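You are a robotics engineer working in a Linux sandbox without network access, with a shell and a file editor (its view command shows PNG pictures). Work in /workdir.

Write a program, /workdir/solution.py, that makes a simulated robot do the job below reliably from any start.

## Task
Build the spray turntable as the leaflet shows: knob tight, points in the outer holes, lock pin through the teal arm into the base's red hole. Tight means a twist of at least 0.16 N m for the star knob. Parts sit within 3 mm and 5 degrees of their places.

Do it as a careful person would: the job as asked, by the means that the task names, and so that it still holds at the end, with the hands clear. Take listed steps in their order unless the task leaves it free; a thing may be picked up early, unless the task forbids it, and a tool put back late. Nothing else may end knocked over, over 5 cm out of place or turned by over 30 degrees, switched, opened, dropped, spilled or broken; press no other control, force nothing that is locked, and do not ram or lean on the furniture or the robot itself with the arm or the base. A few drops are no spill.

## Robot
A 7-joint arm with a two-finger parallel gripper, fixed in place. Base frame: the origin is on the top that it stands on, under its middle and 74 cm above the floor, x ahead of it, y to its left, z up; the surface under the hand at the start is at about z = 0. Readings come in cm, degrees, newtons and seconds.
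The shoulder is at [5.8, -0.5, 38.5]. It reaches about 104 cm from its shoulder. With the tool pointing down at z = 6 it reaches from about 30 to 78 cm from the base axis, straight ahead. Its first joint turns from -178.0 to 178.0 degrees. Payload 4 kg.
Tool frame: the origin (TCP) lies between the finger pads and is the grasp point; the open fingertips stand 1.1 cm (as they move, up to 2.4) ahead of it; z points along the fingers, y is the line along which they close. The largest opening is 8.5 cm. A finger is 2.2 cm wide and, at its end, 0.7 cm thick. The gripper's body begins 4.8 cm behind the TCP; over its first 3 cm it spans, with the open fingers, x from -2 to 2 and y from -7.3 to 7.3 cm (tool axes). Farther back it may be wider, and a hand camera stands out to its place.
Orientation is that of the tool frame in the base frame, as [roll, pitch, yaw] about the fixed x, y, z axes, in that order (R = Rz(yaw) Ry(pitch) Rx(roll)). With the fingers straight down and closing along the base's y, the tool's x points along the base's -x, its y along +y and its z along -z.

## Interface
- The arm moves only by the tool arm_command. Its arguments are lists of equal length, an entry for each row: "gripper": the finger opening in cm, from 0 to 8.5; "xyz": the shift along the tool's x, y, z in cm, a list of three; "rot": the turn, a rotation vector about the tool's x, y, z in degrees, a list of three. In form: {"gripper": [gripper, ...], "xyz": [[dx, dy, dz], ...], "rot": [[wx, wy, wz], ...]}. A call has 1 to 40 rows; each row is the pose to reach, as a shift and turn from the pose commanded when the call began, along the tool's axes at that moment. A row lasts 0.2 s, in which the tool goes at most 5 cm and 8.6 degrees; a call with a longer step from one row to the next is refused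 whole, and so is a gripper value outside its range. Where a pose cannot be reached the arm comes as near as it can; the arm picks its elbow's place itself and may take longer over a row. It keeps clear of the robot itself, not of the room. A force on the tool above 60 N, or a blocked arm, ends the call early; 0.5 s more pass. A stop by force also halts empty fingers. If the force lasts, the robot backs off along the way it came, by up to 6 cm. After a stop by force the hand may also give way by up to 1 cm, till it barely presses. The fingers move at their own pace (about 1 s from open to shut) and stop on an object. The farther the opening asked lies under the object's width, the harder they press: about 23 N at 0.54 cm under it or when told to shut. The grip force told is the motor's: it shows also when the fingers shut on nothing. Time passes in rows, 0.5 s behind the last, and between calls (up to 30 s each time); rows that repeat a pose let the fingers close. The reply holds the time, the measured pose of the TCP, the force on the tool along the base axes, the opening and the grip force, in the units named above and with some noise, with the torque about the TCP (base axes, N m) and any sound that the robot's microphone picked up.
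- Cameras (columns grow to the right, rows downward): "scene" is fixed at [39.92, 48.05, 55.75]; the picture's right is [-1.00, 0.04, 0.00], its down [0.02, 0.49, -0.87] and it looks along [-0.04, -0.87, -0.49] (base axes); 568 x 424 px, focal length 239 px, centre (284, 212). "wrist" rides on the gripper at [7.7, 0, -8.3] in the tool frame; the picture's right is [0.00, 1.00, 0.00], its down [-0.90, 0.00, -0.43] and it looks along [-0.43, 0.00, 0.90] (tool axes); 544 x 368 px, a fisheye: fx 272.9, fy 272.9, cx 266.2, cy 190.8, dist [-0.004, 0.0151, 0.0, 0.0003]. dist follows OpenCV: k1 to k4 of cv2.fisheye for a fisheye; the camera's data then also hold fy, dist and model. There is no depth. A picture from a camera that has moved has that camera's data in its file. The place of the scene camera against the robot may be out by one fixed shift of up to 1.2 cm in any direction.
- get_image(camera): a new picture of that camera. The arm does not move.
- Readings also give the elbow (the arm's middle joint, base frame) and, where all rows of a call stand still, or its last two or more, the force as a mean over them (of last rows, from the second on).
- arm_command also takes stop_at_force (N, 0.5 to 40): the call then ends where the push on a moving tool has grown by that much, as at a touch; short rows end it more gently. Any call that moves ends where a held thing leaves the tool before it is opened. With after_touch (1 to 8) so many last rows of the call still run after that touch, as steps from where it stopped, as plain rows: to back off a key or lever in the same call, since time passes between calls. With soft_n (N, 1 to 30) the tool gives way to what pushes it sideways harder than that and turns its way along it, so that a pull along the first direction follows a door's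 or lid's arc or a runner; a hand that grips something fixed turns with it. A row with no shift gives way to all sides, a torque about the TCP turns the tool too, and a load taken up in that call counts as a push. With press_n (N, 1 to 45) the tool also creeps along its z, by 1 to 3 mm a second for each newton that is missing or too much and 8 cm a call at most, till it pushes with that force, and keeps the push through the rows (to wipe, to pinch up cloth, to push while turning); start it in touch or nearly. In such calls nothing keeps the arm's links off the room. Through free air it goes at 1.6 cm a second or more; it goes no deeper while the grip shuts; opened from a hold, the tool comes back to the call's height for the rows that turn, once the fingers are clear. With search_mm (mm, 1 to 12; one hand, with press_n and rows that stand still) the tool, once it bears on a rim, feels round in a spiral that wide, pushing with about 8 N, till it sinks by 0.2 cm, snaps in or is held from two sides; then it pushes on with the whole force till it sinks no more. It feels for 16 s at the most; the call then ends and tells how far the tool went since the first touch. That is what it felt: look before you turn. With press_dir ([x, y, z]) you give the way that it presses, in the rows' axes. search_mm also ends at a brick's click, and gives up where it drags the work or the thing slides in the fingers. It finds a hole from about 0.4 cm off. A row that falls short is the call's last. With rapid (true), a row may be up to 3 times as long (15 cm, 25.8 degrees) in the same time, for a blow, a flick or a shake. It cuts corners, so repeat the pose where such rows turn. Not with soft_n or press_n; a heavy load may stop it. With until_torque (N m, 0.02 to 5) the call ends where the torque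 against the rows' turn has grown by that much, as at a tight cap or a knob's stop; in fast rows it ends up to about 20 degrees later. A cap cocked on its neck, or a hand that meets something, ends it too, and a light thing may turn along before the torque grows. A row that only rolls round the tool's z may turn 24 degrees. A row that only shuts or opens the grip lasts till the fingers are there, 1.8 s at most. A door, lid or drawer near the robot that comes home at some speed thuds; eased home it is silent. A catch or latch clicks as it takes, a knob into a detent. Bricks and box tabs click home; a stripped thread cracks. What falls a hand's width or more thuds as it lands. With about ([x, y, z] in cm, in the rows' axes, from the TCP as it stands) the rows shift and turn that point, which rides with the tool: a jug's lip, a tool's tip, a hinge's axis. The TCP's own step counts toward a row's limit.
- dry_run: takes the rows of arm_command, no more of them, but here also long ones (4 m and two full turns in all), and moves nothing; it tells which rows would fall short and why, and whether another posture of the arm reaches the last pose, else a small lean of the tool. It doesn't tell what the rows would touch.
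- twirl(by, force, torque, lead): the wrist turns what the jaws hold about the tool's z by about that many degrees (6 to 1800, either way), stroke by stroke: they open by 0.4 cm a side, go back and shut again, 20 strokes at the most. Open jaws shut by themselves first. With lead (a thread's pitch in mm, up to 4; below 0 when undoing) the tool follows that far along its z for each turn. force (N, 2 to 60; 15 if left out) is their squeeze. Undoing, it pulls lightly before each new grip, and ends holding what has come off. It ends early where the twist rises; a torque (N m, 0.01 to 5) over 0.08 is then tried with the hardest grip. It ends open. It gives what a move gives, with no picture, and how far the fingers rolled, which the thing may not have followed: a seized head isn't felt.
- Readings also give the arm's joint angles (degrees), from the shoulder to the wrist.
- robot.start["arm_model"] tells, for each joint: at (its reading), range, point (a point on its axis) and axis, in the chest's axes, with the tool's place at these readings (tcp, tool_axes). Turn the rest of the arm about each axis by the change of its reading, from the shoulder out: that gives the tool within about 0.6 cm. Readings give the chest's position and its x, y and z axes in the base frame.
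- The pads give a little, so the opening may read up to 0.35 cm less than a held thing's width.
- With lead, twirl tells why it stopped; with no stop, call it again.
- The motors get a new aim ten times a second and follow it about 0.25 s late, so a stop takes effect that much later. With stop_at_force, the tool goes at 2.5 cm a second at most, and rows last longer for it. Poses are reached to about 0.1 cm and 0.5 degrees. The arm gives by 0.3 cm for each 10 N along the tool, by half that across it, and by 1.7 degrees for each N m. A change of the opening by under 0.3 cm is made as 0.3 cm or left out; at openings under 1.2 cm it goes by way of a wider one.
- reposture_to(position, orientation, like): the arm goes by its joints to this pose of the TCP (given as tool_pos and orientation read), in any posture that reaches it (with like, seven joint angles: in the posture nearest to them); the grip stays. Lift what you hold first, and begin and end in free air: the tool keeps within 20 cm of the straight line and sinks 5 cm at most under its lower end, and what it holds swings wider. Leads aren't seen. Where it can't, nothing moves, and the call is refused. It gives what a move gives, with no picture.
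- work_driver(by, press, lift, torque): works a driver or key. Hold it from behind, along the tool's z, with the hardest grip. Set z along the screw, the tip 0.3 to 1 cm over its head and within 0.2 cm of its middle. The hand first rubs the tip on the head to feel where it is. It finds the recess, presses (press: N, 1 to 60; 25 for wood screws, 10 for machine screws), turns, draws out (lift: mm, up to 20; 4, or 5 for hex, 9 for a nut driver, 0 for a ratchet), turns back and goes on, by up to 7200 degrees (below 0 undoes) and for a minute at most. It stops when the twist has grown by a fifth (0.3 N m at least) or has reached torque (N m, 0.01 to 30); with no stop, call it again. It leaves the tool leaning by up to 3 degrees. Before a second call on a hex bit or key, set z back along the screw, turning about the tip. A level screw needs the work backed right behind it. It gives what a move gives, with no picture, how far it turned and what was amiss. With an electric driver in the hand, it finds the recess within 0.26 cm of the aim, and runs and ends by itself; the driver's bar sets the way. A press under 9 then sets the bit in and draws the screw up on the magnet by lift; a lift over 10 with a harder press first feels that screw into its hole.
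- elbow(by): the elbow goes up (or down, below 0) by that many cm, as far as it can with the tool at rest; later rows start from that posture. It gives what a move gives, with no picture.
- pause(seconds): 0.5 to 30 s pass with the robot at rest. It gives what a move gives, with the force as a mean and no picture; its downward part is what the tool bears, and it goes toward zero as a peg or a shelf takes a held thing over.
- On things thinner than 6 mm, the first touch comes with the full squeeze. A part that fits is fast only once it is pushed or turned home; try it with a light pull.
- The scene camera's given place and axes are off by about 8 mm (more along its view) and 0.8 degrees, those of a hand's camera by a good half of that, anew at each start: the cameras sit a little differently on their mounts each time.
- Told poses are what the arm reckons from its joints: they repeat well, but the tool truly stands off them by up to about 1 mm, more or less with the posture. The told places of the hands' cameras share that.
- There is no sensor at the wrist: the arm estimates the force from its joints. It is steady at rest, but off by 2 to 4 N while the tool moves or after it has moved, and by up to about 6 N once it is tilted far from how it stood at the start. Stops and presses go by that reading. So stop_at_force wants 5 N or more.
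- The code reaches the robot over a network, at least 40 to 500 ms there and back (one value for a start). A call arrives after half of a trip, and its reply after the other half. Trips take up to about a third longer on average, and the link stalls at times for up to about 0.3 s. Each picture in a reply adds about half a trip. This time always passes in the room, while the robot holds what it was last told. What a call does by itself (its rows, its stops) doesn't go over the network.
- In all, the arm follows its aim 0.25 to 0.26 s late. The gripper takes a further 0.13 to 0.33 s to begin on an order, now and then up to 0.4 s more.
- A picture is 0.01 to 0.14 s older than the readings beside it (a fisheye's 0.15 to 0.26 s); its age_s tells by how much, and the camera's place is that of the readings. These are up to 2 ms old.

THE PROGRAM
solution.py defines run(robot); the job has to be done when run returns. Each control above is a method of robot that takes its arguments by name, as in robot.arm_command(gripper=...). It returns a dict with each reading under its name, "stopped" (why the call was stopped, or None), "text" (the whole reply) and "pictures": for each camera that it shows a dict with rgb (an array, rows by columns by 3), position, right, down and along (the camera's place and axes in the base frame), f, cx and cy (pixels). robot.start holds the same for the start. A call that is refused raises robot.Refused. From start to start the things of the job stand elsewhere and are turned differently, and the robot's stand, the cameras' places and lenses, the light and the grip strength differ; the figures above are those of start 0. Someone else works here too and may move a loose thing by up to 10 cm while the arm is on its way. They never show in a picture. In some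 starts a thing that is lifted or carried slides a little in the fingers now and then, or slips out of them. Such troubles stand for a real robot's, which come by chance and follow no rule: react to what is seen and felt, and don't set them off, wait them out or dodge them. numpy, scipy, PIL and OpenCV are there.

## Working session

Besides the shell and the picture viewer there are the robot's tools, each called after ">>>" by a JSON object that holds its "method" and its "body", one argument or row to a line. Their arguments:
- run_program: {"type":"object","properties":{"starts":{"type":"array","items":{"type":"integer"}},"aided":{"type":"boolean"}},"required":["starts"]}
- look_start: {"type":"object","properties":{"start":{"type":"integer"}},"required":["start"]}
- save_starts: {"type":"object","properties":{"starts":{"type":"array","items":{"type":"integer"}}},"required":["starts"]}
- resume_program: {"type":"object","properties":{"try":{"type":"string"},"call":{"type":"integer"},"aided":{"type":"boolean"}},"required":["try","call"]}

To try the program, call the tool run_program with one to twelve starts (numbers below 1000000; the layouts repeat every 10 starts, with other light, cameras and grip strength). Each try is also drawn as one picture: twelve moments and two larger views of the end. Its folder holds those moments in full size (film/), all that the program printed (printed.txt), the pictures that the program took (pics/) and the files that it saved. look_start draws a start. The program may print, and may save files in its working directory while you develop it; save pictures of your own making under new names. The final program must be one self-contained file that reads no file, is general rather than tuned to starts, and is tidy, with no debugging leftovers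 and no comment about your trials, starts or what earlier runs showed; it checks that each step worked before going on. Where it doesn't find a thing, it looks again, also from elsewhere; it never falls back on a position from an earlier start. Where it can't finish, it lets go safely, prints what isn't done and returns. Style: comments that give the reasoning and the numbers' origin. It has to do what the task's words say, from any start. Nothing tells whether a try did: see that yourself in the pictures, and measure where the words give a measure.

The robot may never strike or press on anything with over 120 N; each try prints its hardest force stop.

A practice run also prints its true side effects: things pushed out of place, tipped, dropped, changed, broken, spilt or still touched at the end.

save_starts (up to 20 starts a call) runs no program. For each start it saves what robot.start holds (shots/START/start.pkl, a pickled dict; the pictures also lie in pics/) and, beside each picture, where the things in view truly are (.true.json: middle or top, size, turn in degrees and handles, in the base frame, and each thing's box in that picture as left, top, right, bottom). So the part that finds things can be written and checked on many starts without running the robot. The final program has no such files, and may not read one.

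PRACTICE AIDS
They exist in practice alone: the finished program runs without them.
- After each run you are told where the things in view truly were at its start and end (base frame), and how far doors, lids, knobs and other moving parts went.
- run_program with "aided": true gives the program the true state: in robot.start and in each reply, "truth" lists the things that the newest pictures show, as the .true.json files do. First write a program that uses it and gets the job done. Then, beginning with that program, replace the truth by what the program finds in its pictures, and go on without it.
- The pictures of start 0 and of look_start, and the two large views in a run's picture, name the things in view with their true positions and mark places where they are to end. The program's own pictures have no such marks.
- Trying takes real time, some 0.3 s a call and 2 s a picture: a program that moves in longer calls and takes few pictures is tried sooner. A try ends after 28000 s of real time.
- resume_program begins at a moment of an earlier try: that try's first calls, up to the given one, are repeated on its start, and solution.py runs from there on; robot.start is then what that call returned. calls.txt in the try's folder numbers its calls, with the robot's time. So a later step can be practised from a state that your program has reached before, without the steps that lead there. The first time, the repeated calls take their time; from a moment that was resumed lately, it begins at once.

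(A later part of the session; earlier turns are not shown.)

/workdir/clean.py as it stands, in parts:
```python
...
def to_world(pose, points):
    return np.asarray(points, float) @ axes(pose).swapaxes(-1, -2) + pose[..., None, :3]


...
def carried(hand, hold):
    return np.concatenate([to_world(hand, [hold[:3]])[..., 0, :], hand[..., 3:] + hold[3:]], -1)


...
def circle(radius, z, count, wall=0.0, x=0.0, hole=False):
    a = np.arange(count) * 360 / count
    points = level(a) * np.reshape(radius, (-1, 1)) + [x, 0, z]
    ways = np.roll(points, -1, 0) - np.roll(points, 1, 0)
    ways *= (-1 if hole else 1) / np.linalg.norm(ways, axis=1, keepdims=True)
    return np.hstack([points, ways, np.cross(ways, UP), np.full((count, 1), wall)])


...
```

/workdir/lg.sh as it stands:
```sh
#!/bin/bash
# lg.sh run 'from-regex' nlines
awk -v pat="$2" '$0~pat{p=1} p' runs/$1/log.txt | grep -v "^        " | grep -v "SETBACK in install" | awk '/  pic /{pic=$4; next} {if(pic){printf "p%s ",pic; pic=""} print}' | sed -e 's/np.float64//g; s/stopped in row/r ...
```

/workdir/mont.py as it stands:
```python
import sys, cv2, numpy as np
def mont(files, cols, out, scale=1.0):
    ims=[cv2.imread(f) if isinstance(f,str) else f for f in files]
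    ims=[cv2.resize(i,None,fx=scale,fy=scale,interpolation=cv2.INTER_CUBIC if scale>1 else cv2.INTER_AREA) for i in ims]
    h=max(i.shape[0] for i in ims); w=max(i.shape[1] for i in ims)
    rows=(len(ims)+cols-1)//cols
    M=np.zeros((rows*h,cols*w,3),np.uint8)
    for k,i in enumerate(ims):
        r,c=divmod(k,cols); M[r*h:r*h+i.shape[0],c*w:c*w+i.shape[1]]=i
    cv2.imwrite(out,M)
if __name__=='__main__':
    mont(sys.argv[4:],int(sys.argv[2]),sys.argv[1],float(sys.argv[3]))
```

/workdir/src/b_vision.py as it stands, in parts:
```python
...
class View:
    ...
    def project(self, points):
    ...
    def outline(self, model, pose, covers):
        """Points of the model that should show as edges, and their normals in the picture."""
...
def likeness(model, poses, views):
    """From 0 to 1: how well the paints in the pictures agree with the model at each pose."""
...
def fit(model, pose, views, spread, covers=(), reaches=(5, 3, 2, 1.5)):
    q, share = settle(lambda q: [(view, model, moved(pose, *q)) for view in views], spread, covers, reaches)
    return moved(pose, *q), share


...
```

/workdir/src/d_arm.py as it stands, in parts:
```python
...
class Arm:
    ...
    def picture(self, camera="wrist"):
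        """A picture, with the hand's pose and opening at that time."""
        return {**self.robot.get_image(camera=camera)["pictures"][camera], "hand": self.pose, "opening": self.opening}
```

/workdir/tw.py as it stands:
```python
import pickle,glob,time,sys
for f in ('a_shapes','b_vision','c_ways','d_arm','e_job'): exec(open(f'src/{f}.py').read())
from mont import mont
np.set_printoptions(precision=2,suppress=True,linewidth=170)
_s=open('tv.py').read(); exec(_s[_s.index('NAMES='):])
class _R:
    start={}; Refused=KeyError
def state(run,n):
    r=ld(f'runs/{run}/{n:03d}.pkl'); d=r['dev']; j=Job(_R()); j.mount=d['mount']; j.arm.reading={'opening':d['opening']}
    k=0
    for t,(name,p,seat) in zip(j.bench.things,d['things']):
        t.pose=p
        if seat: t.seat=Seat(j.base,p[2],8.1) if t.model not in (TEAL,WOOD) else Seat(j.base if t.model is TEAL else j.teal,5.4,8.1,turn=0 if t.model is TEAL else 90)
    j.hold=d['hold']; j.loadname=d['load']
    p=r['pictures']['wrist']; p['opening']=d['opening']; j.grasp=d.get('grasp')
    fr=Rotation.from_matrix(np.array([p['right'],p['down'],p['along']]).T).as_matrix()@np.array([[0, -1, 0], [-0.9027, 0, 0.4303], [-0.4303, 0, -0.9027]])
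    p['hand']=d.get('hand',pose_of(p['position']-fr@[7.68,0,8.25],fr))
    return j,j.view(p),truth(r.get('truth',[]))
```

```bash
cd /workdir && ./lg.sh 031_start202 'tightening the knob elbow' 24 170 | grep -v -e " dry " -e " elbow {"; ./lg.sh 033_start219 'tightening the knob elbow' 12 170 | grep -v -e " dry " -e " elbow {"; grep -B3 -A3 "s0.40" runs/031_start200/log.txt | cut -c1-170
cat > t106.py <<'E'
exec(open('tw.py').read())
ims=[]
for a in sys.argv[1:]:
    run,n=a.split(':'); j,v,tr=state(run,int(n)); M=next(t.model for t in j.bench.things if t.model.name==j.loadname); pose=carried(v.hand,j.hold)
    p,sh=fit(M,pose,[v],(0.15,0.1,0.08,0,1.5)); print(a,j.hold,sh,likeness(M,p[None],[v]))
    pts,nm=v.outline(M,p,()); uv=v.project(to_world(p,pts)); K=4
    im=cv2.resize(np.uint8((v.picture['rgb'][...,::-1]/255.)**0.7*255),None,fx=K,fy=K,interpolation=cv2.INTER_CUBIC)
    for a in uv: cv2.circle(im,tuple(np.int32((a+0.5)*K)),2,(0,255,0),-1)
    c=np.int32(uv.mean(0)*K); im=np.pad(im,((300,300),(300,300),(0,0))); ims.append(im[c[1]+50:c[1]+550,c[0]+50:c[0]+550])
mont(ims,3,'v/a.png',1)
E
```

```text
 591 c260 persist =================== tightening the knob elbow 8 
 591 c262 plan lock pin hand [34.44 67.37 8.51 60. 5. ] hold [-0.11 0. -1.4 0. -5. ] n6 
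p46 597 c265 spot lock pin 0.12 [34.55 67.44 7.1 60. -0. ] err[ 0.05 0.04 -0. ] tilt0 
p47 599 c267 spot lock pin 0.02 [34.55 67.42 7.1 60. -0. ] err[ 0.05 0.02 -0. ] tilt0 
 604 c269 arm_c {'stop_at_force': 10} [34.57, 67.36, 8.49] F [-2.1, -0.9, 2.3] o 3.15 [67 76 -1 32 2 68 -7] 
 605 c270 pick [-0.09 0. -1.43 -0. -4.9 ] o1.81 
p48 611 c274 measure_hold s0.77 [-0.07 0. -1.43 -0. -5.06] [33.9 42.19 16.18 44.8 -0.35] err[ 0.09 -0.02 0.08] tilt1 
 611 c274 track [28.6 40.89 5.4 13.28 0. ] err[-0. -0.01 -0. ] a0.3 tilt0 
p49 612 c276 measure_hold s0.79 [-0.05 -0. -1.43 0. -3.71] [33.98 42.17 15.21 45.29 1.44] err[0.12 0.02 0.01] tilt1 
 612 c276 track [28.61 40.91 5.4 13.23 0. ] err[ 0.01 0.01 -0. ] a0.2 tilt0 
 616 c278 arm_c {'stop_at_force': 7} [34.0, 42.15, 14.22] F [-2.1, 1.0, 1.1] o 1.81 [ 58 43 1 98 -1 36 -11] ["row 4: TOUCH
 633 c279 arm_c {'press_n': 8} [33.99, 42.38, 13.99] F [-3.1, -3.5, 9.4] o 1.81 [ 57 43 1 97 0 36 -12] ['the tool went since the first touch: [-0.03, 0.23, -0.19]']
 634 c280 arm_c {'stop_at_force': 7} [34.12, 42.41, 13.96] F [-1.7, 0.0, 1.9] o 1.81 [ 57 43 1 97 0 36 -12] ["row 3: TOUCH
 652 c281 arm_c {'press_n': 8} [34.0, 42.48, 13.74] F [2.3, -0.7, 10.1] o 1.76 [ 58 44 2 97 0 36 -14] ['the tool went since the first touch: [-0.08, 0.08, -0.17]']
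 653 c282 arm_c {'stop_at_force': 7} [34.1, 42.7, 13.66] F [-1.6, 1.0, -0.3] o 1.76 [ 58 44 1 97 0 36 -13] ["row 3: TOUCH
 671 c283 arm_c {'press_n': 8} [34.17, 42.79, 13.13] F [-3.2, -0.2, 7.1] o 1.76 [ 57 45 0 96 1 36 -12] ['the tool went since the first touch: [0.0, 0.05, -0.44]']
 672 c284 arm_c {'stop_at_force': 7} [34.45, 43.02, 12.8] F [-1.3, -0.8, -1.6] o 1.76 [ 57 45 0 97 2 34 -11] ["row 3: TOUCH
 672 c284 insert False [0.52 0.88 2.67 2.01 0.79] hand [33.93 42.14 10.13 45. 3.71] 
p50 674 c286 measure_hold s0.30 [-0.02 -0.04 -1.5 0. -7.02] [34.54 43.07 15.21 47.18 -2.5 ] err[ 1.06 1.09 -0.99] tilt41 
p51 677 c289 measure_hold s0.32 [-0.11 -0.02 -1.38 -0. -3.18] [33.95 42.06 16.26 45.29 3.76] err[ 1.18 1.09 -0.83] tilt39 
 677 c289 track [28.57 40.95 5.4 11.33 0. ] err[ 0.07 -0.05 -0. ] a0.3 tilt0 
p52 678 c291 measure_hold s0.30 [-0.04 -0.05 -1.43 0. -1.66] [34.04 42. 15.15 44.79 1.35] err[ 1.28 1.15 -1.05] tilt43 
 678 c291 track [28.56 40.96 5.4 11.22 0. ] err[ 0.06 -0.04 -0. ] a0.2 tilt0 
p53 682 c294 measure_hold s0.56 [ -0.1 0.01 -1.73 0. -21.03] [ 33.87 41.99 15.88 45.21 -19.35] err[ 0.54 0.56 -1.17] tilt44 
 495 c229 persist =================== tightening the knob elbow 7 
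 495 c231 plan lock pin hand [32.08 16.61 8.5 30. 0. ] hold [ 0. 0. -1.4 0. 0. ] n7 
p44 503 c235 spot lock pin 0.08 [32.03 16.67 7.1 30. 0. ] err[ 0.03 0.07 -0. ] tilt0 
p45 505 c237 spot lock pin 0.01 [32.03 16.66 7.1 30. 0. ] err[ 0.03 0.06 -0. ] tilt0 
 509 c239 arm_c {'stop_at_force': 10} [32.04, 16.67, 8.51] F [1.0, 1.9, 1.9] o 3.15 [ 31 40 -2 133 7 7 -9] 
 510 c240 pick [-0.02 -0. -1.41 -0. 0.1 ] o1.75 
p46 516 c244 measure_hold s0.50 [ 0.04 0.14 -1.4 0. 2.96] [ 47.58 -13.18 16.2 14.76 3.06] err[0.32 0.26 1.01] tilt1 
 516 c244 track [ 44.4 -17.83 5.4 54.16 -0. ] err[ 0.1 0.17 -0. ] a0.2 tilt0 
p47 518 c246 measure_hold s0.74 [ 0.28 0.07 -1.88 -0. -6.91] [ 47.82 -13.34 15.68 14.77 -9.96] err[0.17 0.14 0.52] tilt3 
 518 c246 track [ 44.38 -17.83 5.4 54.14 -0. ] err[ 0.08 0.17 -0. ] a0.1 tilt0 
p48 520 c249 measure_hold s0.72 [ 0.3 0.06 -1.86 -0. -6.05] [ 47.69 -13.37 16.25 30.26 0.72] err[0.12 0.14 0.55] tilt6 
 520 c249 track [ 44.36 -17.85 5.4 54.07 -0. ] err[ 0.06 0.15 -0. ] a0.1 tilt0 
 207 c133    arm_c {'stop_at_force': 7} [55.44, -8.77, 7.46] F [-1.3, 0.8, 4.6] o 3.99 [-11  59 -14  81  29  57  24] 
 207 c133 insert True [   0.34    0.03    0.23 -362.87   -1.95] hand [ 55.1   -8.8    7.23 403.96 -14.95] 
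 207 c134   pic 30
 207 c134 measure_hold s0.40 [-3.95 -0.16 -2.85  1.07  8.58] [ 52.11 -11.93   5.88  42.15  -8.38] err[-0.19 -0.43 -0.72] a1.1 tilt14 
 207 c134 straighten False [ 52.11 -11.93   5.88  42.15  -8.38] 
 208 c136   pic 31
 208 c136 measure_hold s0.81 [-3.87  0.   -2.13  0.13  3.18] [ 52.2  -11.7   10.26  41.25 -13.3 ] err[-0.   -0.1  -0.04] a0.3 tilt14 
```

```bash
cd /workdir && ls && cat mk.sh ed.py && wc src/*.py && cat src/a_shapes.py
```

```text
clean.py
crop.py
dev
e1.py
e10.py
e11.py
e12.py
e2.py
e3.py
e4.py
e5.py
e6.py
e7.py
e8.py
e9.py
ed.py
held.pkl
lay.py
lg.sh
mk.sh
mkexp.py
mont.py
o1.txt
o2.txt
pics
pk.py
runs
shots
solution.py
src
src_014
src_015
src_021
src_029
src_033
src_038
start0
t1.py
t10.py
t100.py
t101.py
t102.py
t103.py
t104.py
t105.py
t106.py
t11.py
t12.py
t13.py
t14.py
t15.py
t16.py
t17.py
t18.py
t19.py
t2.py
t20.py
t21.py
t22.py
t23.py
t24.py
t25.py
t26.py
t27.py
t28.py
t29.py
t3.py
t30.py
t31.py
t32.py
t33.py
t34.py
t35.py
t36.py
t37.py
t38.py
t39.py
t4.py
t40.py
t41.py
t42.py
t43.py
t44.py
t45.py
t46.py
t5.py
t50.py
t51.py
t52.py
t53.py
t54.py
t55.py
t56.py
t57.py
t58.py
t59.py
t6.py
t60.py
t61.py
t62.py
t63.py
t7.py
t70.py
t71.py
t72.py
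t73.py
t74.py
t75.py
t76.py
t77.py
t78.py
t79.py
t8.py
t80.py
t81.py
t82.py
t9.py
t90.py
t91.py
t92.py
t93.py
tv.py
tw.py
v
#!/bin/bash
cd /workdir
{ cat src/a_shapes.py; echo; echo; cat src/b_vision.py; echo; echo; cat src/c_ways.py src/d_arm.py src/e_job.py; } | cat -s | python -c "
import sys,re
s=sys.stdin.read()
s=re.sub(r'\n\n(?=(def |class |@functools|# -{20}))', '\n\n\n', s)
s=re.sub(r'(# [^\n]*)\n\n\n(def |class )', r'\1\n\n\2', s)
sys.stdout.write(s)" > /dev/null
{ cat src/a_shapes.py; echo; echo; cat src/b_vision.py; echo; echo; cat src/c_ways.py src/d_arm.py src/e_job.py; } > clean.py
if [ "$1" = final ]; then cp clean.py solution.py; else cat clean.py dev/hook.py > solution.py; fi
python -c "import ast;ast.parse(open('solution.py').read())" && wc -l solution.py
def sub(f,a,b):
    s=open(f).read(); assert s.count(a)==1,(f,a,s.count(a)); open(f,'w').write(s.replace(a,b))
def method(f,name,new):
    """replace a whole method/function"""
    import re
    s=open(f).read(); m=re.search(r'^( *)def '+name+r'\(',s,re.M); assert m,name
    ind=len(m.group(1)); rest=s[m.end():]
    e=re.search(r'\n\n+(?= {0,%d}\S)'%ind,rest)
    end=m.end()+e.start() if e else len(s.rstrip('\n'))
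    open(f,'w').write(s[:m.start()]+new.strip('\n')+s[end:])
A,B,C,D,J=[f'src/{n}.py' for n in ('a_shapes','b_vision','c_ways','d_arm','e_job')]
H='dev/hook.py'
  342  2309 15579 src/a_shapes.py
  326  2289 17800 src/b_vision.py
  323  2369 17906 src/c_ways.py
  103   444  4653 src/d_arm.py
  708  4108 36215 src/e_job.py
 1802 11519 92153 total
"""Build the spray turntable in the leaflet's order.

The hand camera finds every part by its colour and outline, and looks again before each grip
and each fit. A box model of the work place picks grips and ways that touch nothing. Each step
is checked by what the fingers feel and by a picture; a step that fails is done again from a
fresh survey. Lengths are in cm, angles in degrees.
"""
import collections
import copy
import functools
import itertools

import cv2
import numpy as np
from scipy.spatial.transform import Rotation


class Setback(Exception):
    """A step did not work; the message says what was seen or felt."""


# ---------------------------------------------------------------------------------------------
# Poses. The jaws always close along a level line, so five numbers place the hand or a thing:
# x, y, z, heading and lean. The axes are forward, left and up; a lean raises the forward axis.
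# The hand's forward axis points to its camera, and its up axis away from the fingertips.

UP = np.array([0.0, 0.0, 1.0])
AS_TOOL = np.diag([1.0, -1.0, -1.0])


def wrap(angle):
    return (angle + 180) % 360 - 180


def level(heading):
    a = np.radians(heading)
    return np.stack([np.cos(a), np.sin(a), 0 * a], -1)


def axes(pose):
    lean = np.radians(pose[..., 4:])
    ahead = level(pose[..., 3])
    return np.stack([ahead * np.cos(lean) + UP * np.sin(lean), level(pose[..., 3] + 90),
                     UP * np.cos(lean) - ahead * np.sin(lean)], -1)


def pose_of(place, frame):
    heading = np.degrees(np.arctan2(-frame[0, 1], frame[1, 1]))
    return np.array([*place, heading, np.degrees(np.arctan2(frame[2, 0], frame[2, 2]))])


def to_world(pose, points):
    return np.asarray(points, float) @ axes(pose).swapaxes(-1, -2) + pose[..., None, :3]


def to_local(pose, points):
    return (points - pose[:3]) @ axes(pose)


def moved(pose, ahead=0.0, left=0.0, up=0.0, turn=0.0, lean=0.0):
    shift = ahead * level(pose[3]) + left * level(pose[3] + 90) + up * UP
    return pose + [*shift, turn, lean]


def flipped(pose):
    """The same place for a thing that looks alike from both ends."""
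    return np.array([*pose[:3], pose[3] + 180, -pose[4]])


def hold_of(hand, pose):
    """A thing's pose as the hand sees it."""
    return np.array([*to_local(hand, pose[:3]), wrap(pose[3] - hand[3]), pose[4] - hand[4]])


def carried(hand, hold):
    return np.concatenate([to_world(hand, [hold[:3]])[..., 0, :], hand[..., 3:] + hold[3:]], -1)


def hand_for(pose, hold):
    """The hand's pose that brings a thing, so held, to this pose."""
    hand = pose - hold
    hand[..., :3] = pose[..., :3] - (axes(hand) @ hold[..., :3, None])[..., 0]
    return hand


def apart(a, b):
    return np.linalg.norm(a[..., :2] - b[..., :2], axis=-1)


# ---------------------------------------------------------------------------------------------
# Shapes. A box is its middle, its half sizes and the radius of its upright corners. An edge is
# a row of points, each with its direction, its outward normal and the depth of the wall below
# (negative if the wall is rounded off at the top).

def box(x0, x1, y0, y1, z0, z1, corner=0.0):
    low, high = np.sort([[x0, y0, z0], [x1, y1, z1]], 0)
    return np.array([*(high + low) / 2, *(high - low) / 2, corner])


def drum(radius, z0, z1, x=0.0, y=0.0):
    return box(x - radius, x + radius, y - radius, y + radius, z0, z1, radius)


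def box_distance(b, points):
    q = np.abs(points - b[:3]) - b[3:6]
    x, y, z = q[..., 0] + b[6], q[..., 1] + b[6], q[..., 2]
    flat = np.hypot(np.maximum(x, 0), np.maximum(y, 0)) + np.minimum(np.maximum(x, y), 0) - b[6]
    return np.hypot(np.maximum(flat, 0), np.maximum(z, 0)) + np.minimum(np.maximum(flat, z), 0)


def box_skin(b, step):
    """Points on a box's surface, at most about a step apart."""
    ticks = [np.linspace(-1, 1, int(np.ceil(2 * half / step)) + 1) for half in b[3:6]]
    q = np.stack(np.meshgrid(*ticks), -1).reshape(-1, 3)
    q = q[np.abs(q).max(1) == 1]
    if b[6]:
        q[:, :2] /= np.maximum(np.linalg.norm(q[:, :2], axis=1, keepdims=True), 1)
    return b[:3] + q * b[3:6]


def line(a, b, count, wall=0.0):
    """A straight edge; seen from above, its thing lies to the left of the way from a to b."""
    a, b = np.array(a, float), np.array(b, float)
    way = (b - a) / np.linalg.norm(b - a)
    points = a + (np.arange(count)[:, None] + 0.5) / count * (b - a)
    return np.hstack([points, np.tile([*way, *np.cross(way, UP), wall], (count, 1))])


def circle(radius, z, count, wall=0.0, x=0.0, hole=False):
    a = np.arange(count) * 360 / count
    points = level(a) * np.reshape(radius, (-1, 1)) + [x, 0, z]
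    ways = np.roll(points, -1, 0) - np.roll(points, 1, 0)
    ways *= (-1 if hole else 1) / np.linalg.norm(ways, axis=1, keepdims=True)
    return np.hstack([points, ways, np.cross(ways, UP), np.full((count, 1), wall)])


def rectangle(half_x, half_y, z, counts, wall):
    c = [(-half_x, -half_y, z), (half_x, -half_y, z), (half_x, half_y, z), (-half_x, half_y, z)]
    return np.vstack([line(c[k], c[(k + 1) % 4], counts[k % 2], wall) for k in range(4)])


def lathe(*profile):
    """Points on a convex body of revolution with this (radius, z) profile."""
    return np.vstack([circle(radius, z, 36)[:, :3] for radius, z in profile])


def straddle(edge, *gaps):
    """Pairs of spots, one inside and one outside of an edge."""
    return np.vstack([np.hstack([edge[:, :3] - gap * edge[:, 6:9], edge[:, :3] + gap * edge[:, 6:9]])
                      for gap in gaps])


class Model:
    """What a kind of thing looks like, what room it takes and how it is gripped.

    boxes: its bulk. edges, hulls: its crisp edges and its round, convex bodies.
    spots: by paint, pairs of spots of which the first has that paint and the second has not.
    rests: how it can lie, as (height over its support, lean, lowest and highest such support).
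    period: the turn after which it looks the same, 0 if it is round. grain: the search step.
    width: across the grip. bite: how far the fingertips should reach past its origin.
    """

    def __init__(self, name, boxes, edges=(), hulls=(), spots=None, rests=(), period=0, grain=1.0,
                 width=0.0, bite=0.0):
        self.name, self.boxes, self.hulls, self.spots = name, boxes, hulls, spots
        self.edges = np.vstack([np.empty((0, 10)), *edges])
        self.rests, self.period, self.grain = rests, period, grain
        self.width, self.bite = width, bite
        self.skin = np.vstack([box_skin(b, 1.7) for b in boxes]) if width else None


# All sizes of the job's things are measured from close pictures of the hand camera. The origin
# of a part is where it is gripped; that of the other things is on the table.

BORE, HOLE = 1.04, 0.41                              # radii of the holes for the spindle and for the pegs
RED_HOLE, INNER_HOLE, OUTER_HOLE = 5.5, 11.0, 15.0   # distances from the spindle
DISC_TOP, HUB_TOP, CROSS_TOP, STUD_TOP = 1.5, 3.2, 6.3, 8.1

BASE = Model(
    "base", [drum(8.5, 0, DISC_TOP), drum(2.2, DISC_TOP, HUB_TOP), drum(1.0, HUB_TOP, STUD_TOP)],
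    [circle(8.5, DISC_TOP, 120, 1.05), circle(1.2, DISC_TOP, 24, x=RED_HOLE),
     circle(HOLE, DISC_TOP, 8, x=RED_HOLE)],
    spots={"dark": straddle(circle(8.5, 1.2, 18), 0.6, 1.5, 3.0),
           "red": straddle(circle(1.5, DISC_TOP, 8, x=RED_HOLE), 0.7)},
    rests=[(0, 0, 0, 0)], period=360, grain=1.5)

BOARD = Model(
    "bearing board", [box(-8, 8, -7, 7, 0, 0.7)] + [
        box(x - 1.2, x + 1.2, y - 2.1, y + 2.1, 0.7, 1.6) for x in (-4, 4) for y in (-3.6, 3.6)],
    [rectangle(8, 7, 0.7, (20, 20), 0.7)],
    spots={"wood": straddle(rectangle(8, 7, 0.6, (6, 6), 0), 0.4, 1.0)},
    rests=[(0, 0, 0, 0)], period=180, grain=1.2)

BLOCK = Model(
    "point block", [box(-8.5, 8.5, -6, 6, 0, 2.4)], [rectangle(8.5, 6, 2.4, (20, 16), 2.4)],
    spots={"warm": straddle(rectangle(8.5, 6, 1.6, (6, 5), 0), 0.6, 1.4)},
    rests=[(0, 0, 0, 0)], period=180, grain=1.2)


def ring_model(name, radius, thickness, bite, **gaps):
    top = thickness / 2
    rims = np.vstack([circle(radius, top / 2, 17), circle(BORE, top / 2, 13, hole=True)])
    # Each ring's body is 0.4 cm thick. Its edges are rounded, so it looks a little slimmer.
    return Model(name, [drum(radius + 0.2, -top, top)],
                 [circle(radius - 0.015, 0.19, 48, 0.37), circle(BORE + 0.015, 0.19, 32, 0.37, hole=True)],
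                 spots={paint: straddle(rims, *gaps[paint]) for paint in gaps}, rests=[(top, 0, 0, 7)],
                 grain=0.3, width=2 * radius, bite=top + bite)


# The rails leave 0.9 cm under a ring, so the fingertips can reach 0.6 cm below it. The washer
# is set down on the cross, where they can't: it is gripped less deep.
RACE = ring_model("bearing race", 1.98, 0.4, 0.6, grey=(0.13, 0.32))
CAGE = ring_model("roller cage", 1.94, 0.5, 0.6, yellow=(0.13, 0.32), brass=(0.3, 0.55))
NYLON = ring_model("nylon washer", 2.2, 0.4, 0.25, grey=(0.13, 0.32))


def arm_model(name, paint, bore_height, holes):
    rim = rectangle(17, 2, 0.9, (56, 10), 1.8)
    edges = [rim[np.abs(rim[:, 0]) > 2.4], circle(BORE, bore_height, 24)]
    edges += [circle(HOLE, 0.9, 18, x=side * x) for x in holes for side in (1, -1)]
    return Model(name, [box(-17, 17, -2, 2, -0.9, 0.9)], edges,
                 spots={paint: straddle(rectangle(17, 2, 0.6, (10, 3), 0), 0.6, 1.5)},
                 rests=[(0.9, 0, 0, 2.5)], period=180, grain=1.2, width=4.0, bite=0.7)


TEAL = arm_model("teal arm", "teal", 0.0, (RED_HOLE, INNER_HOLE, OUTER_HOLE))
WOOD = arm_model("wooden arm", "wood", 0.9, (INNER_HOLE, OUTER_HOLE))
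RINGS, BARS = (NYLON, RACE, CAGE), (TEAL, WOOD)

# The room that the locked cross takes on the base, with some to spare.
CROSS = Model("cross", [box(-17.6, 17.6, -3, 3, 4.1, 6.7), box(-3, 3, -17.6, 17.6, 4.1, 6.7)])

KNOB_DROP, PIN_DROP, PEG_DROP = 2.2, 6.7, 2.1   # from the origin down to the lower end

# The knob's six lobes have a rounded rim.
KNOB_RIM = circle(2.32 + 0.15 * np.cos(np.arange(72) * np.pi / 6), 0.22, 72, -0.7)
KNOB = Model(
    "star knob", [drum(2.35, -0.6, 0.6), drum(1.25, -KNOB_DROP, -0.6)], [KNOB_RIM],
    spots={"dark": straddle(KNOB_RIM[::3], 0.15, 0.4, 1.2) - np.tile(0.25 * UP, 2)},
    rests=[(KNOB_DROP, 0, 0, 7)], period=60, grain=0.5, width=4.68, bite=0.8)

PIN = Model(
    "lock pin", [drum(0.9, -1.1, 1.2), drum(0.37, -PIN_DROP, -1.1)],
    [circle(0.6, 1.2, 24)],
    [lathe((0.73, -1.2), (0.9, -0.6), (0.9, 0.75), (0.6, 1.2)),
     lathe((0.39, -1.2), (0.39, -PIN_DROP + 0.2), (0.2, -PIN_DROP))],
    spots={"red": np.vstack([straddle(circle(r, z, 6), gap) for r, z, gap in
                             ((1.1, -0.8, 0.5), (1.1, 0.7, 0.5), (1.0, 0, 0.9))]),
           "grey": np.array([[0, 0, z, 0, y, z] for z in (-2, -3.2, -4.4) for y in (-0.75, 0.75)])},
    rests=[(PIN_DROP - 2.0, 0, 2.3, 2.5), (0.98, 85, 0, 7)], grain=0.4, width=1.8, bite=1.0)

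POINT = Model(
    "painting point", [drum(1.2, -0.6, 1.2), drum(0.7, 1.2, 3.4), drum(0.35, -PEG_DROP, -0.6)],
    hulls=[lathe((1.2, -0.6), (1.2, 0.6), (0.15, 3.4)), lathe((0.35, -0.6), (0.35, -PEG_DROP))],
    spots={"orange": np.vstack([straddle(circle(r, z, 6), gap) for r, z, gap in
                                ((1.3, -0.4, 0.4), (1.3, 0.5, 0.4), (1.0, 1.7, 0.6), (1.0, 2.8, 0.95),
                                 (1.0, -1.6, 0.95))])},
    rests=[(0.6, 0, 2.3, 7), (PEG_DROP, 0, 0, 2), (1.33, 111, 0, 7)], grain=0.4, width=2.4, bite=0.45)

# The leaflet is an A3 sheet on a prop, with its origin in the middle of its lower edge. Its
# boxes are 1 cm too large, as it is only found roughly. The wall is somewhere behind it.
SHEET = np.array([-13.4, 0, 26.5])


def sheet_spots():
    def spot(across, rise):
        return [*(SHEET * rise + [0, across, 0])]

    pairs = []
    for gap in (1.5, 3.5):
        pairs += [spot(y, gap / 25) + [gap, y, 0] for y in np.linspace(-17, 17, 10)]
        pairs += [spot(y, 1 - gap / 25) + spot(y, 1 + gap / 25) for y in np.linspace(-17, 17, 5)]
        pairs += [spot(s * (20 - gap), r) + spot(s * (21 + gap), r) for s in (1, -1) for r in np.linspace(0.1, 0.9, 7)]
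    return np.array(pairs + [spot(y, r) + [5, y, 0] for y in np.linspace(-15, 15, 5) for r in (0.3, 0.5, 0.7)])


SHEET_CORNERS = [(0, 21, 0), SHEET + (0, 21, 0), SHEET - (0, 21, 0), (0, -21, 0), (0, 21, 0)]
LEAFLET = Model(
    "leaflet", [box(-21, 1 + SHEET[0] * k / 14, -22, 22, 0, SHEET[2] * (k + 1) / 14 + (k == 13))
                for k in range(14)] + [box(-60, -22, -150, 150, 0, 150)],
    [line(a, b, 30) for a, b in zip(SHEET_CORNERS, SHEET_CORNERS[1:])], spots={"print": sheet_spots()})

# The robot's own stand: foot, plate, column and pole.
STAND = Model("stand", [drum(13, 0, 6), box(-9, 12, -14, 21, 6, 10), drum(5, 10, 45, 6, 0),
                        drum(3, 10, 100, -5.5, 17)])


def tip_reach(opening):
    """How far the fingertips stand ahead of the TCP: the fingers swing on links as they shut."""
    return float(np.interp(opening, [0, 2.4, 4, 5.5, 7, 8.5], [2.42, 2.4, 2.26, 2.01, 1.64, 1.12]))


def finger_model(opening):
    """The palm and both fingers with their links, and the edges of the pads as the hand camera sees them."""
    y, tip = opening / 2, -tip_reach(opening)
    boxes, edges, spots = [box(-3.8, 3.8, -4.3, 4.3, 7.8, 14)], [], []
    for s in (1, -1):
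        inner, outer, end, root = s * (y + 0.02), s * (y + 0.67), tip + 0.31, tip + 3.72
        boxes += [box(-1.1, 1.1, inner, outer, tip, root),
                  box(-1.1, 1.1, outer, s * (y + 1.5), tip + 1, root),
                  box(-1.4, 1.4, s * max(y - 0.1, 0), s * (y + 3.2), root, tip + 6),
                  box(-2, 2, s * min(y, 1.6), s * min(y + 4.6, 7.3), tip + 6, tip + 11)]
        # The pad's corner is rounded, so its side ends 0.3 cm short of the tip.
        edges += [line((1.1, inner + s * 0.1, end), (1.1, outer - s * 0.1, end), 8),
                  line((0.7, inner, tip), (-0.8, inner, tip), 10),
                  line((-1.1, inner, end + 0.4), (-1.1, inner, root - 0.2), 14),
                  line((1.1, outer, end + 0.1), (1.1, outer, end + 0.7), 5),
                  line((1.1, inner + s * 0.25, root), (1.1, outer - s * 0.1, root), 5)]
        for gap in (0.08, 0.2):
            spots += [[-1.1, inner + s * gap, z, -1.1, inner - s * gap, z] for z in (tip + 1, tip + 2.5)]
            spots += [[1.1 - gap, inner + s * w, end + gap, 1.1 + gap, inner + s * w, end - gap]
                      for w in (0.15, 0.4)]
    return Model("fingers", boxes, edges, spots={"shade": np.array(spots)}, width=8.5)


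class Thing:
    def __init__(self, model, pose=None):
        self.model, self.pose = model, pose
        self.seat = None   # set once it is built in
        self.last_seen = None

    def lose(self):
        if self.pose is not None:
            self.last_seen, self.pose = self.pose, None

    def distance(self, points):
        local = to_local(self.pose, points)
        return np.min([box_distance(b, local) for b in self.model.boxes], 0)


def support(things, points, radius):
    """The height of what a small thing of this radius would lie on at these places."""
    height = np.zeros(len(points))
    for thing in things:
        if thing.model in (BASE, BOARD, BLOCK, TEAL, WOOD):
            local = to_local(thing.pose, points) * [1, 1, 0]
            for b in thing.model.boxes[:1 if thing.model is BASE else None]:
                over = box_distance(b, local + UP * b[2]) < radius - 0.3
                height[over] = np.maximum(height[over], thing.pose[2] + b[2] + b[5])
    return height
```

```bash
cd /workdir && cat src/b_vision.py
```

```text
# ---------------------------------------------------------------------------------------------
# Pictures.

def ramp(value, none, full):
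    return np.clip((value - none) / (full - none), 0, 1)


class View:
    """One picture with its camera. The mount (a shift and a turn) corrects the told camera."""

    def __init__(self, picture, mount=np.zeros(6)):
        self.picture, self.hand = picture, picture.get("hand")
        told = np.array([picture["right"], picture["down"], picture["along"]]).T
        self.told = Rotation.from_matrix(told).as_matrix()
        self.set_mount(mount)
        rgb = cv2.GaussianBlur(picture["rgb"].astype(np.float32), (0, 0), 0.7) + 4
        rows, columns = np.indices(rgb.shape[:2])
        # The fisheye's picture is black beyond about 63 degrees from its axis.
        radius = np.hypot(columns - picture["cx"], rows - picture["cy"]) / picture["f"]
        self.hidden = np.uint8((radius > 1.09) & ("dist" in picture))
        self.hidden[[0, -1]] = self.hidden[:, [0, -1]] = 1
        self.rgb = rgb / self.white(rgb)
        self.paints = self.sort_paints()

    def set_mount(self, mount):
        self.place = self.picture["position"] + self.told @ mount[:3]
        self.axes = self.told @ Rotation.from_rotvec(np.radians(mount[3:])).as_matrix()
        return self

    def white(self, rgb):
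        """The table is neutral and the brightest large thing in view: it shows the light."""
        colours = rgb[(self.hidden == 0) & (rgb.max(2) < 254) & (rgb.min(2) > 0.75 * rgb.max(2))]
        return np.median(colours[colours[:, 2] >= np.percentile(colours[:, 2], 75)], 0)

    def sort_paints(self):
        """Maps of how much each pixel looks like a paint. Colour ratios don't change with the
        light; each limit lies midway between the ratios of the things that it has to tell apart."""
        r, g, b = np.log(self.rgb).transpose(2, 0, 1)
        red, blue, light = r - g, b - g, (r + g + b) / 3
        warm = ramp(blue, -0.09, -0.18)
        detail = np.abs(light - cv2.GaussianBlur(light, (0, 0), 2.5))
        return {"teal": ramp(red, -0.2, -0.35),
                "warm": warm,
                "wood": warm * ramp(red, 0.5, 0.35),
                "brass": 10 * ramp(-blue - 2 * red, 0, 0.4) * ramp(blue, -0.14, -0.26),
                "yellow": cv2.dilate(ramp(blue, -0.15, -0.25) * ramp(red, 0.26, 0.18), np.ones((3, 3))),
                "grey": 1 - 0.7 * warm,
                "orange": ramp(red, 0.35, 0.52) * ramp(blue, -0.33, -0.5),
                "red": ramp(red, 0.25, 0.5) * ramp(blue + 0.5 * red, -0.05, 0.1),
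                "dark": ramp(light, -0.3, -0.45) * ramp(blue, -0.13, -0.06) * ramp(abs(red), 0.3, 0.2),
                "shade": ramp(light, -0.3, -0.8),
                "print": ramp(cv2.GaussianBlur(detail, (0, 0), 4), 0.012, 0.035)}

    def project(self, points):
        q = (points - self.place) @ self.axes
        lens = self.picture
        if "dist" in lens:
            off_axis = np.hypot(q[..., 0], q[..., 1]) + 1e-9
            angle = np.arctan2(off_axis, q[..., 2])
            scale = angle * np.polyval([*lens["dist"][::-1], 1], angle ** 2) / off_axis
        else:
            scale = 1 / np.maximum(q[..., 2], 1e-3)
        return q[..., :2] * scale[..., None] * [lens["f"], lens.get("fy", lens["f"])] + [lens["cx"], lens["cy"]]

    def pixels(self, points):
        last = np.array(self.hidden.shape[::-1]) - 1
        uv = np.clip(np.rint(self.project(points)), 0, last).astype(int)
        return uv[..., 0], uv[..., 1], self.hidden[uv[..., 1], uv[..., 0]] == 0

    def hide(self, pose, boxes, margin=2):
        """Mark what these boxes cover in the picture as unknown."""
        for b in boxes:
            points = to_world(pose, box_skin(b, max(b[3:6]) / 8))
            points = points[(points - self.place) @ self.axes[:, 2] > 0.5]
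            if len(points) > 2:
                hull = cv2.convexHull(np.int32(np.clip(self.project(points), -3000, 3000)))
                cv2.fillConvexPoly(self.hidden, hull, 1)
                cv2.polylines(self.hidden, [hull], True, 1, 2 * margin)

    def outline(self, model, pose, covers):
        """Points of the model that should show as edges, and their normals in the picture."""
        def pixel(points):
            return self.project(to_world(pose, points))

        top, way, out, wall = np.split(model.edges, [3, 6, 9], 1)
        foot = top - np.abs(wall) * UP
        way = pixel(top + 0.01 * way) - pixel(top)
        # A wall that faces the camera ends at its foot; its top blurs into that unless it is tall.
        facing = (np.sum(out * (to_local(pose, self.place) - top), 1) > 0) & (wall[:, 0] != 0)
        (du, dv), (wu, wv) = (pixel(foot) - pixel(top)).T, way.T
        crisp = ~facing | (np.abs(du * wv - dv * wu) > 3 * np.hypot(wu, wv)) & (wall[:, 0] > 0)
        points, ways = [top[crisp], foot[facing]], [way[crisp], way[facing]]
        hulls = [cv2.convexHull(np.float32(pixel(body)), returnPoints=False)[:, 0] for body in model.hulls]
        for body, hull in zip(model.hulls, hulls):
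            loop = body[[*hull, hull[0]]]
            run = np.cumsum([0, *np.linalg.norm(np.diff(pixel(loop), axis=0), axis=1)])
            at = np.arange(0.5, run[-1] - 0.5, 2.0)
            here, onward = (np.stack([np.interp(s, run, c) for c in loop.T], 1) for s in (at, at + 0.4))
            free = np.ones(len(at), bool)
            for other, corners in zip(model.hulls, hulls):
                if other is not body:
                    polygon = np.float32(pixel(other[corners]))
                    free &= [cv2.pointPolygonTest(polygon, tuple(p), True) < -1.5 for p in pixel(here)]
            points.append(here[free])
            ways.append((pixel(onward) - pixel(here))[free])
        points, ways = np.vstack(points), np.vstack(ways)
        world = to_world(pose, points)
        seen = self.pixels(world)[2]
        sight = self.place - world
        sight /= np.linalg.norm(sight, axis=1, keepdims=True)
        rays = world[:, None] + sight[:, None] * np.arange(0.6, 12, 0.5)[:, None]
        for thing in covers:
            seen &= thing.distance(rays).min(1) > 0.1
        normals = ways[:, ::-1] * [1, -1] / (np.linalg.norm(ways, axis=1, keepdims=True) + 1e-12)
        return points[seen], normals[seen]

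    def edge_offsets(self, pixels, normals, reach):
        """How far along each normal the best edge within reach lies; NaN where there is none."""
        if not len(pixels):
            return np.empty(0)
        steps = np.arange(-reach - 1, reach + 1.01, 0.25)
        across = pixels[:, None] + steps[:, None] * normals[:, None]
        beside = normals[:, None, ::-1] * [1, -1]
        profile = np.mean([cv2.remap(self.rgb, np.float32(across + k * beside), None, cv2.INTER_CUBIC,
                                     borderMode=cv2.BORDER_REPLICATE) for k in (-1, 0, 1)], 0)
        slope = np.linalg.norm(profile[:, 4:] - profile[:, :-4], axis=-1)
        before, at, after, steps = slope[:, :-2], slope[:, 1:-1], slope[:, 2:], steps[3:-3]
        # A step of 2.5 % of the table's brightness per pixel stands clear of the cameras' grain.
        peaks = (at >= before) & (at > after) & (at > 0.025)
        merit = peaks * np.sqrt(at) * np.exp(-0.5 * (steps / reach) ** 2)
        best = np.arange(len(merit)), merit.argmax(1)
        bend = np.minimum(before[best] - 2 * at[best] + after[best], -1e-9)
        return np.where(merit[best] > 0, steps[best[1]] + 0.125 * (before[best] - after[best]) / bend, np.nan)


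def likeness(model, poses, views):
    """From 0 to 1: how well the paints in the pictures agree with the model at each pose."""
    if len(poses) > 4000:
        return np.concatenate([likeness(model, part, views) for part in np.array_split(poses, 2)])
    total, count, spots = np.zeros(len(poses)), np.zeros(len(poses)), 0
    for paint, pairs in model.spots.items():
        points = to_world(poses, pairs.reshape(-1, 3))
        spots += len(pairs)
        for view in views:
            column, row, seen = view.pixels(points)
            values = view.paints[paint][row, column]
            step = np.clip(values[:, ::2] - values[:, 1::2], -1, 1)
            if paint in ("grey", "yellow"):
                # A shiny ring takes on any shade, also that of its ground: any contrast counts.
                colours = view.rgb[row, column]
                contrast = np.linalg.norm(colours[:, ::2] - colours[:, 1::2], axis=-1)
                step = values[:, ::2] * ramp(contrast, 0.04, 0.2)
            seen = seen[:, ::2] & seen[:, 1::2]
            total += (step * seen).sum(1)
            count += seen.sum(1)
    # A thing of which little is in view earns little.
    return total / np.maximum(count, 0.55 * spots)


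def polish(model, pose, views, steps):
    """Climb to the best likeness nearby, by these steps (see moved) and then by finer ones."""
    moves = np.array(list(itertools.product(*[(0, -s, s) if s else (0,) for s in steps])))
    for scale in (1, 1, 0.5, 0.5, 0.25):
        poses = np.array([moved(pose, *move) for move in moves * scale])
        scores = likeness(model, poses, views)
        pose = poses[scores.argmax()]
    return scores.max(), pose


def search(model, views, middle, radius, others):
    """The likeliest poses of the model within a radius, best first, as (likeness, pose)."""
    ticks = np.arange(-int(radius / model.grain), int(radius / model.grain) + 1) * model.grain
    places = np.stack(np.meshgrid(ticks, ticks, [0.0]), -1).reshape(-1, 3)
    places = places[np.linalg.norm(places, axis=1) <= radius] + [*middle[:2], 0]
    floor = support(others, places, model.width / 2) if model.width else np.zeros(len(places))
    if model in BARS:
        floor[:] = 0
    found = []
    for height, lean, lowest, highest in model.rests:
        seeds = (places + (floor + height)[:, None] * UP)[(floor >= lowest) & (floor <= highest)]
        for thing in others:
            if not thing.seat or thing.model in (POINT, PIN, KNOB, NYLON):
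                if bool(thing.model.width) == bool(model.width):
                    seeds = seeds[apart(seeds, thing.pose) > 1.8]
            if thing.model is BASE and model in RINGS:
                seeds = seeds[apart(seeds, thing.pose) > 3]
            if thing.model in (STAND, LEAFLET):
                seeds = seeds[thing.distance(seeds) > -0.5]
        period = 360 if lean else model.period
        turn = 10 if model.grain > 1 else 20
        paint = next(iter(model.spots))
        if model not in RINGS:
            # Only places with some of the paint about them are worth the full test.
            about = seeds[:, None] + model.spots[paint][::4, :3].clip(-2.5, 2.5) * [1, 1, 0]
            hits = np.zeros(len(seeds))
            for view in views:
                column, row, seen = view.pixels(about)
                hits = np.maximum(hits, (view.paints[paint][row, column] * seen).mean(1))
            seeds = seeds[hits > 0.25]
        poses = np.array([[*seed, heading, lean] for seed in seeds for heading in range(0, period or 1, turn)])
        scores = likeness(model, poses, views) if len(poses) else np.zeros(1)
        for _ in range(3):
            if scores.max() > 0.15:
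                best = poses[scores.argmax()]
                step = model.grain / 2
                found.append(polish(model, best, views, (step, step, 0, turn / 3 * bool(period), 0)))
                scores[apart(poses, best) < 3 * model.grain + 1] = 0
    return sorted(found, key=lambda pair: -pair[0])


def find_leaflet(views, base):
    """The leaflet stands near the work and faces it. Returns its pose and its outline's share."""
    poses = np.array([[*(base[:3] + level(side) * distance), side + 180 + turn, 0]
                      for distance in np.arange(9, 45, 2.0) for side in np.arange(0, 360, 120 / distance)
                      for turn in range(-72, 73, 8)])
    steps = (1.5, 1.5, 0, 5, 0)
    pose = polish(LEAFLET, poses[likeness(LEAFLET, poses, views).argmax()], views, steps)[1]
    # The lines between its panels look like its sides, so places further along it are tried too.
    starts = [polish(LEAFLET, moved(pose, left=left), views, steps)[1] for left in (0, -4, 4, -8, 8, -12, 12)]
    fits = [fit(LEAFLET, start, views, steps, reaches=(10, 8, 5, 3, 2)) for start in starts]
    return max(fits, key=lambda pair: pair[1] + likeness(LEAFLET, pair[0][None], views)[0])


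def settle(scene, spread, covers, reaches):
    """Fit models to the edges in pictures.

    scene(q) lists (view, model, pose) for the unknowns q, which are expected within their spread
    of 0. Returns q and the share of the visible outline that lies within a pixel of an edge.
    """
    q, spread = np.zeros(len(spread)), np.maximum(spread, 1e-4)
    for reach in reaches:
        marks, sought = [], 0
        for view, model, pose in scene(q):
            points, normals = view.outline(model, pose, covers)
            pixels = view.project(to_world(pose, points))
            offsets = view.edge_offsets(pixels, normals, reach)
            found = ~np.isnan(offsets)
            marks.append((points[found], normals[found], (np.sum(pixels * normals, 1) + offsets)[found]))
            sought += len(points)

        def misfit(q):
            return np.concatenate([np.sum(view.project(to_world(pose, points)) * normals, 1) - edge
                                   for (view, _, pose), (points, normals, edge) in zip(scene(q), marks)])

        error = misfit(q)
        if len(error) < 12:
            return q, 0.0
        slopes = np.stack([misfit(q + step) - error for step in np.eye(len(q)) * 1e-3], 1) * 1e3
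        for _ in range(5):
            # Neighbouring edge points err together, so the outline counts as a dozen readings
            # of 0.35 px for each picture. Stray edges are weighted down.
            weight = 100 * len(marks) / len(error) / (1 + (error / max(0.4, reach / 4)) ** 2)
            step = -np.linalg.solve(slopes.T * weight @ slopes + np.diag(spread ** -2.0),
                                    slopes.T @ (weight * error) + q / spread ** 2)
            q, error = q + step, error + slopes @ step
    return q, np.sum(np.abs(error) < 1) / sought


def fit(model, pose, views, spread, covers=(), reaches=(5, 3, 2, 1.5)):
    q, share = settle(lambda q: [(view, model, moved(pose, *q)) for view in views], spread, covers, reaches)
    return moved(pose, *q), share


def best_fit(model, starts, views, spread, covers=()):
    """Edges only pull from a few pixels off, so several starts are tried; the first is favoured."""
    best = fit(model, starts[0], views, spread, covers)
    for start in starts[1:]:
        if best[1] < 0.93:
            pose, share = fit(model, start, views, spread, covers)
            best = (pose, share) if share > best[1] + 0.03 else best
    return best


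def measure(model, seed, views, others):
    """Fit a loose thing. One that has fallen may lie propped on another, so it is also tried
    raised and tilted, which has to fit clearly better."""
    covers = [other for other in others if other.model in (BLOCK, BASE)]
    turn = 6 * bool(model.period or abs(seed[4]) > 3)
    shifts = [(0, 0)]
    if not model.width:
        shifts += [(-0.6, 0), (0.6, 0), (0, -1), (0, 1), (-1.3, 0), (1.3, 0)]
    elif model in BARS:
        shifts += [(-0.6, 0), (0.6, 0)]
    elif len(views) == 1:
        shifts += [(-0.12, 0), (0.12, 0), (0, -0.12), (0, 0.12)]
    starts = [moved(seed, *shift) for shift in shifts]
    pose, share = best_fit(model, starts, views, (0.5, 0.5, 0, turn, 0), covers)
    propped = pose, 0
    if model in BARS and share < 0.9:
        starts = [moved(pose, up=up, lean=lean) for up, lean in ((0, 0), (1, 3), (1, -3), (2, 7), (2, -7))]
        propped = best_fit(model, starts, views, (0.5, 0.5, 1, turn, 4), covers)
    elif model in RINGS and share < 0.8 and len(views) == 1:
        # A ring can only tilt where something higher is under its rim than under its middle.
        if support(others, pose[None, :3], model.width / 2 + 0.3) > support(others, pose[None, :3], 0.1):
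            starts = [np.array([*seed[:3], heading, 15]) for heading in range(0, 360, 45)]
            propped = best_fit(model, [seed] * bool(seed[4]) + starts, views, (0.5, 0.5, 0.7, 40, 12), covers)
    # A ring that is nearly level, but at another height, would only be a ring of another size.
    if propped[1] > share + 0.12 and (model in BARS or abs(propped[0][4]) > 10):
        return propped
    return pose, share


def calibrate(views, base):
    """The hand camera's true mount. The pads, which ride with it, fix its place; the base, seen
    from afar at several headings, fixes its turn."""
    fingers = [finger_model(view.picture["opening"]) for view in views]
    # A shift of the camera looks like the opposite shift of the fingers.
    ticks = np.arange(-1.3, 1.31, 0.07)
    shifts = np.array(list(itertools.product(ticks, ticks, np.arange(-1.8, 1.81, 0.3))))
    scores = sum(likeness(model, view.hand - np.pad(shifts @ view.told.T, ((0, 0), (0, 2))), [view])
                 for view, model in zip(views, fingers))
    rough = np.array([*shifts[scores.argmax()], 0, 0, 0])

    def pads(q):
        return [(copy.copy(view).set_mount(rough + q[:6]), model, view.hand) for view, model in zip(views, fingers)]

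    def pads_and_base(q):
        return pads(q) + [(view, BASE, moved(base, q[6], q[7], 0, q[8])) for view, _, _ in pads(q)]

    q, share = settle(pads, [0.4, 0.4, 0.6, 0.5, 0.5, 0.5], (), (5, 4, 3, 2))
    rough = rough + q
    base = polish(BASE, base, [view.set_mount(rough) for view in views], (0.5, 0.5, 0, 5, 0))[1]
    q, _ = settle(pads_and_base, [0.4, 0.4, 0.4, 0.8, 0.8, 0.8, 1, 1, 10], (), (6, 4, 3, 2, 1.5, 1.5))
    return rough + q[:6], share
```

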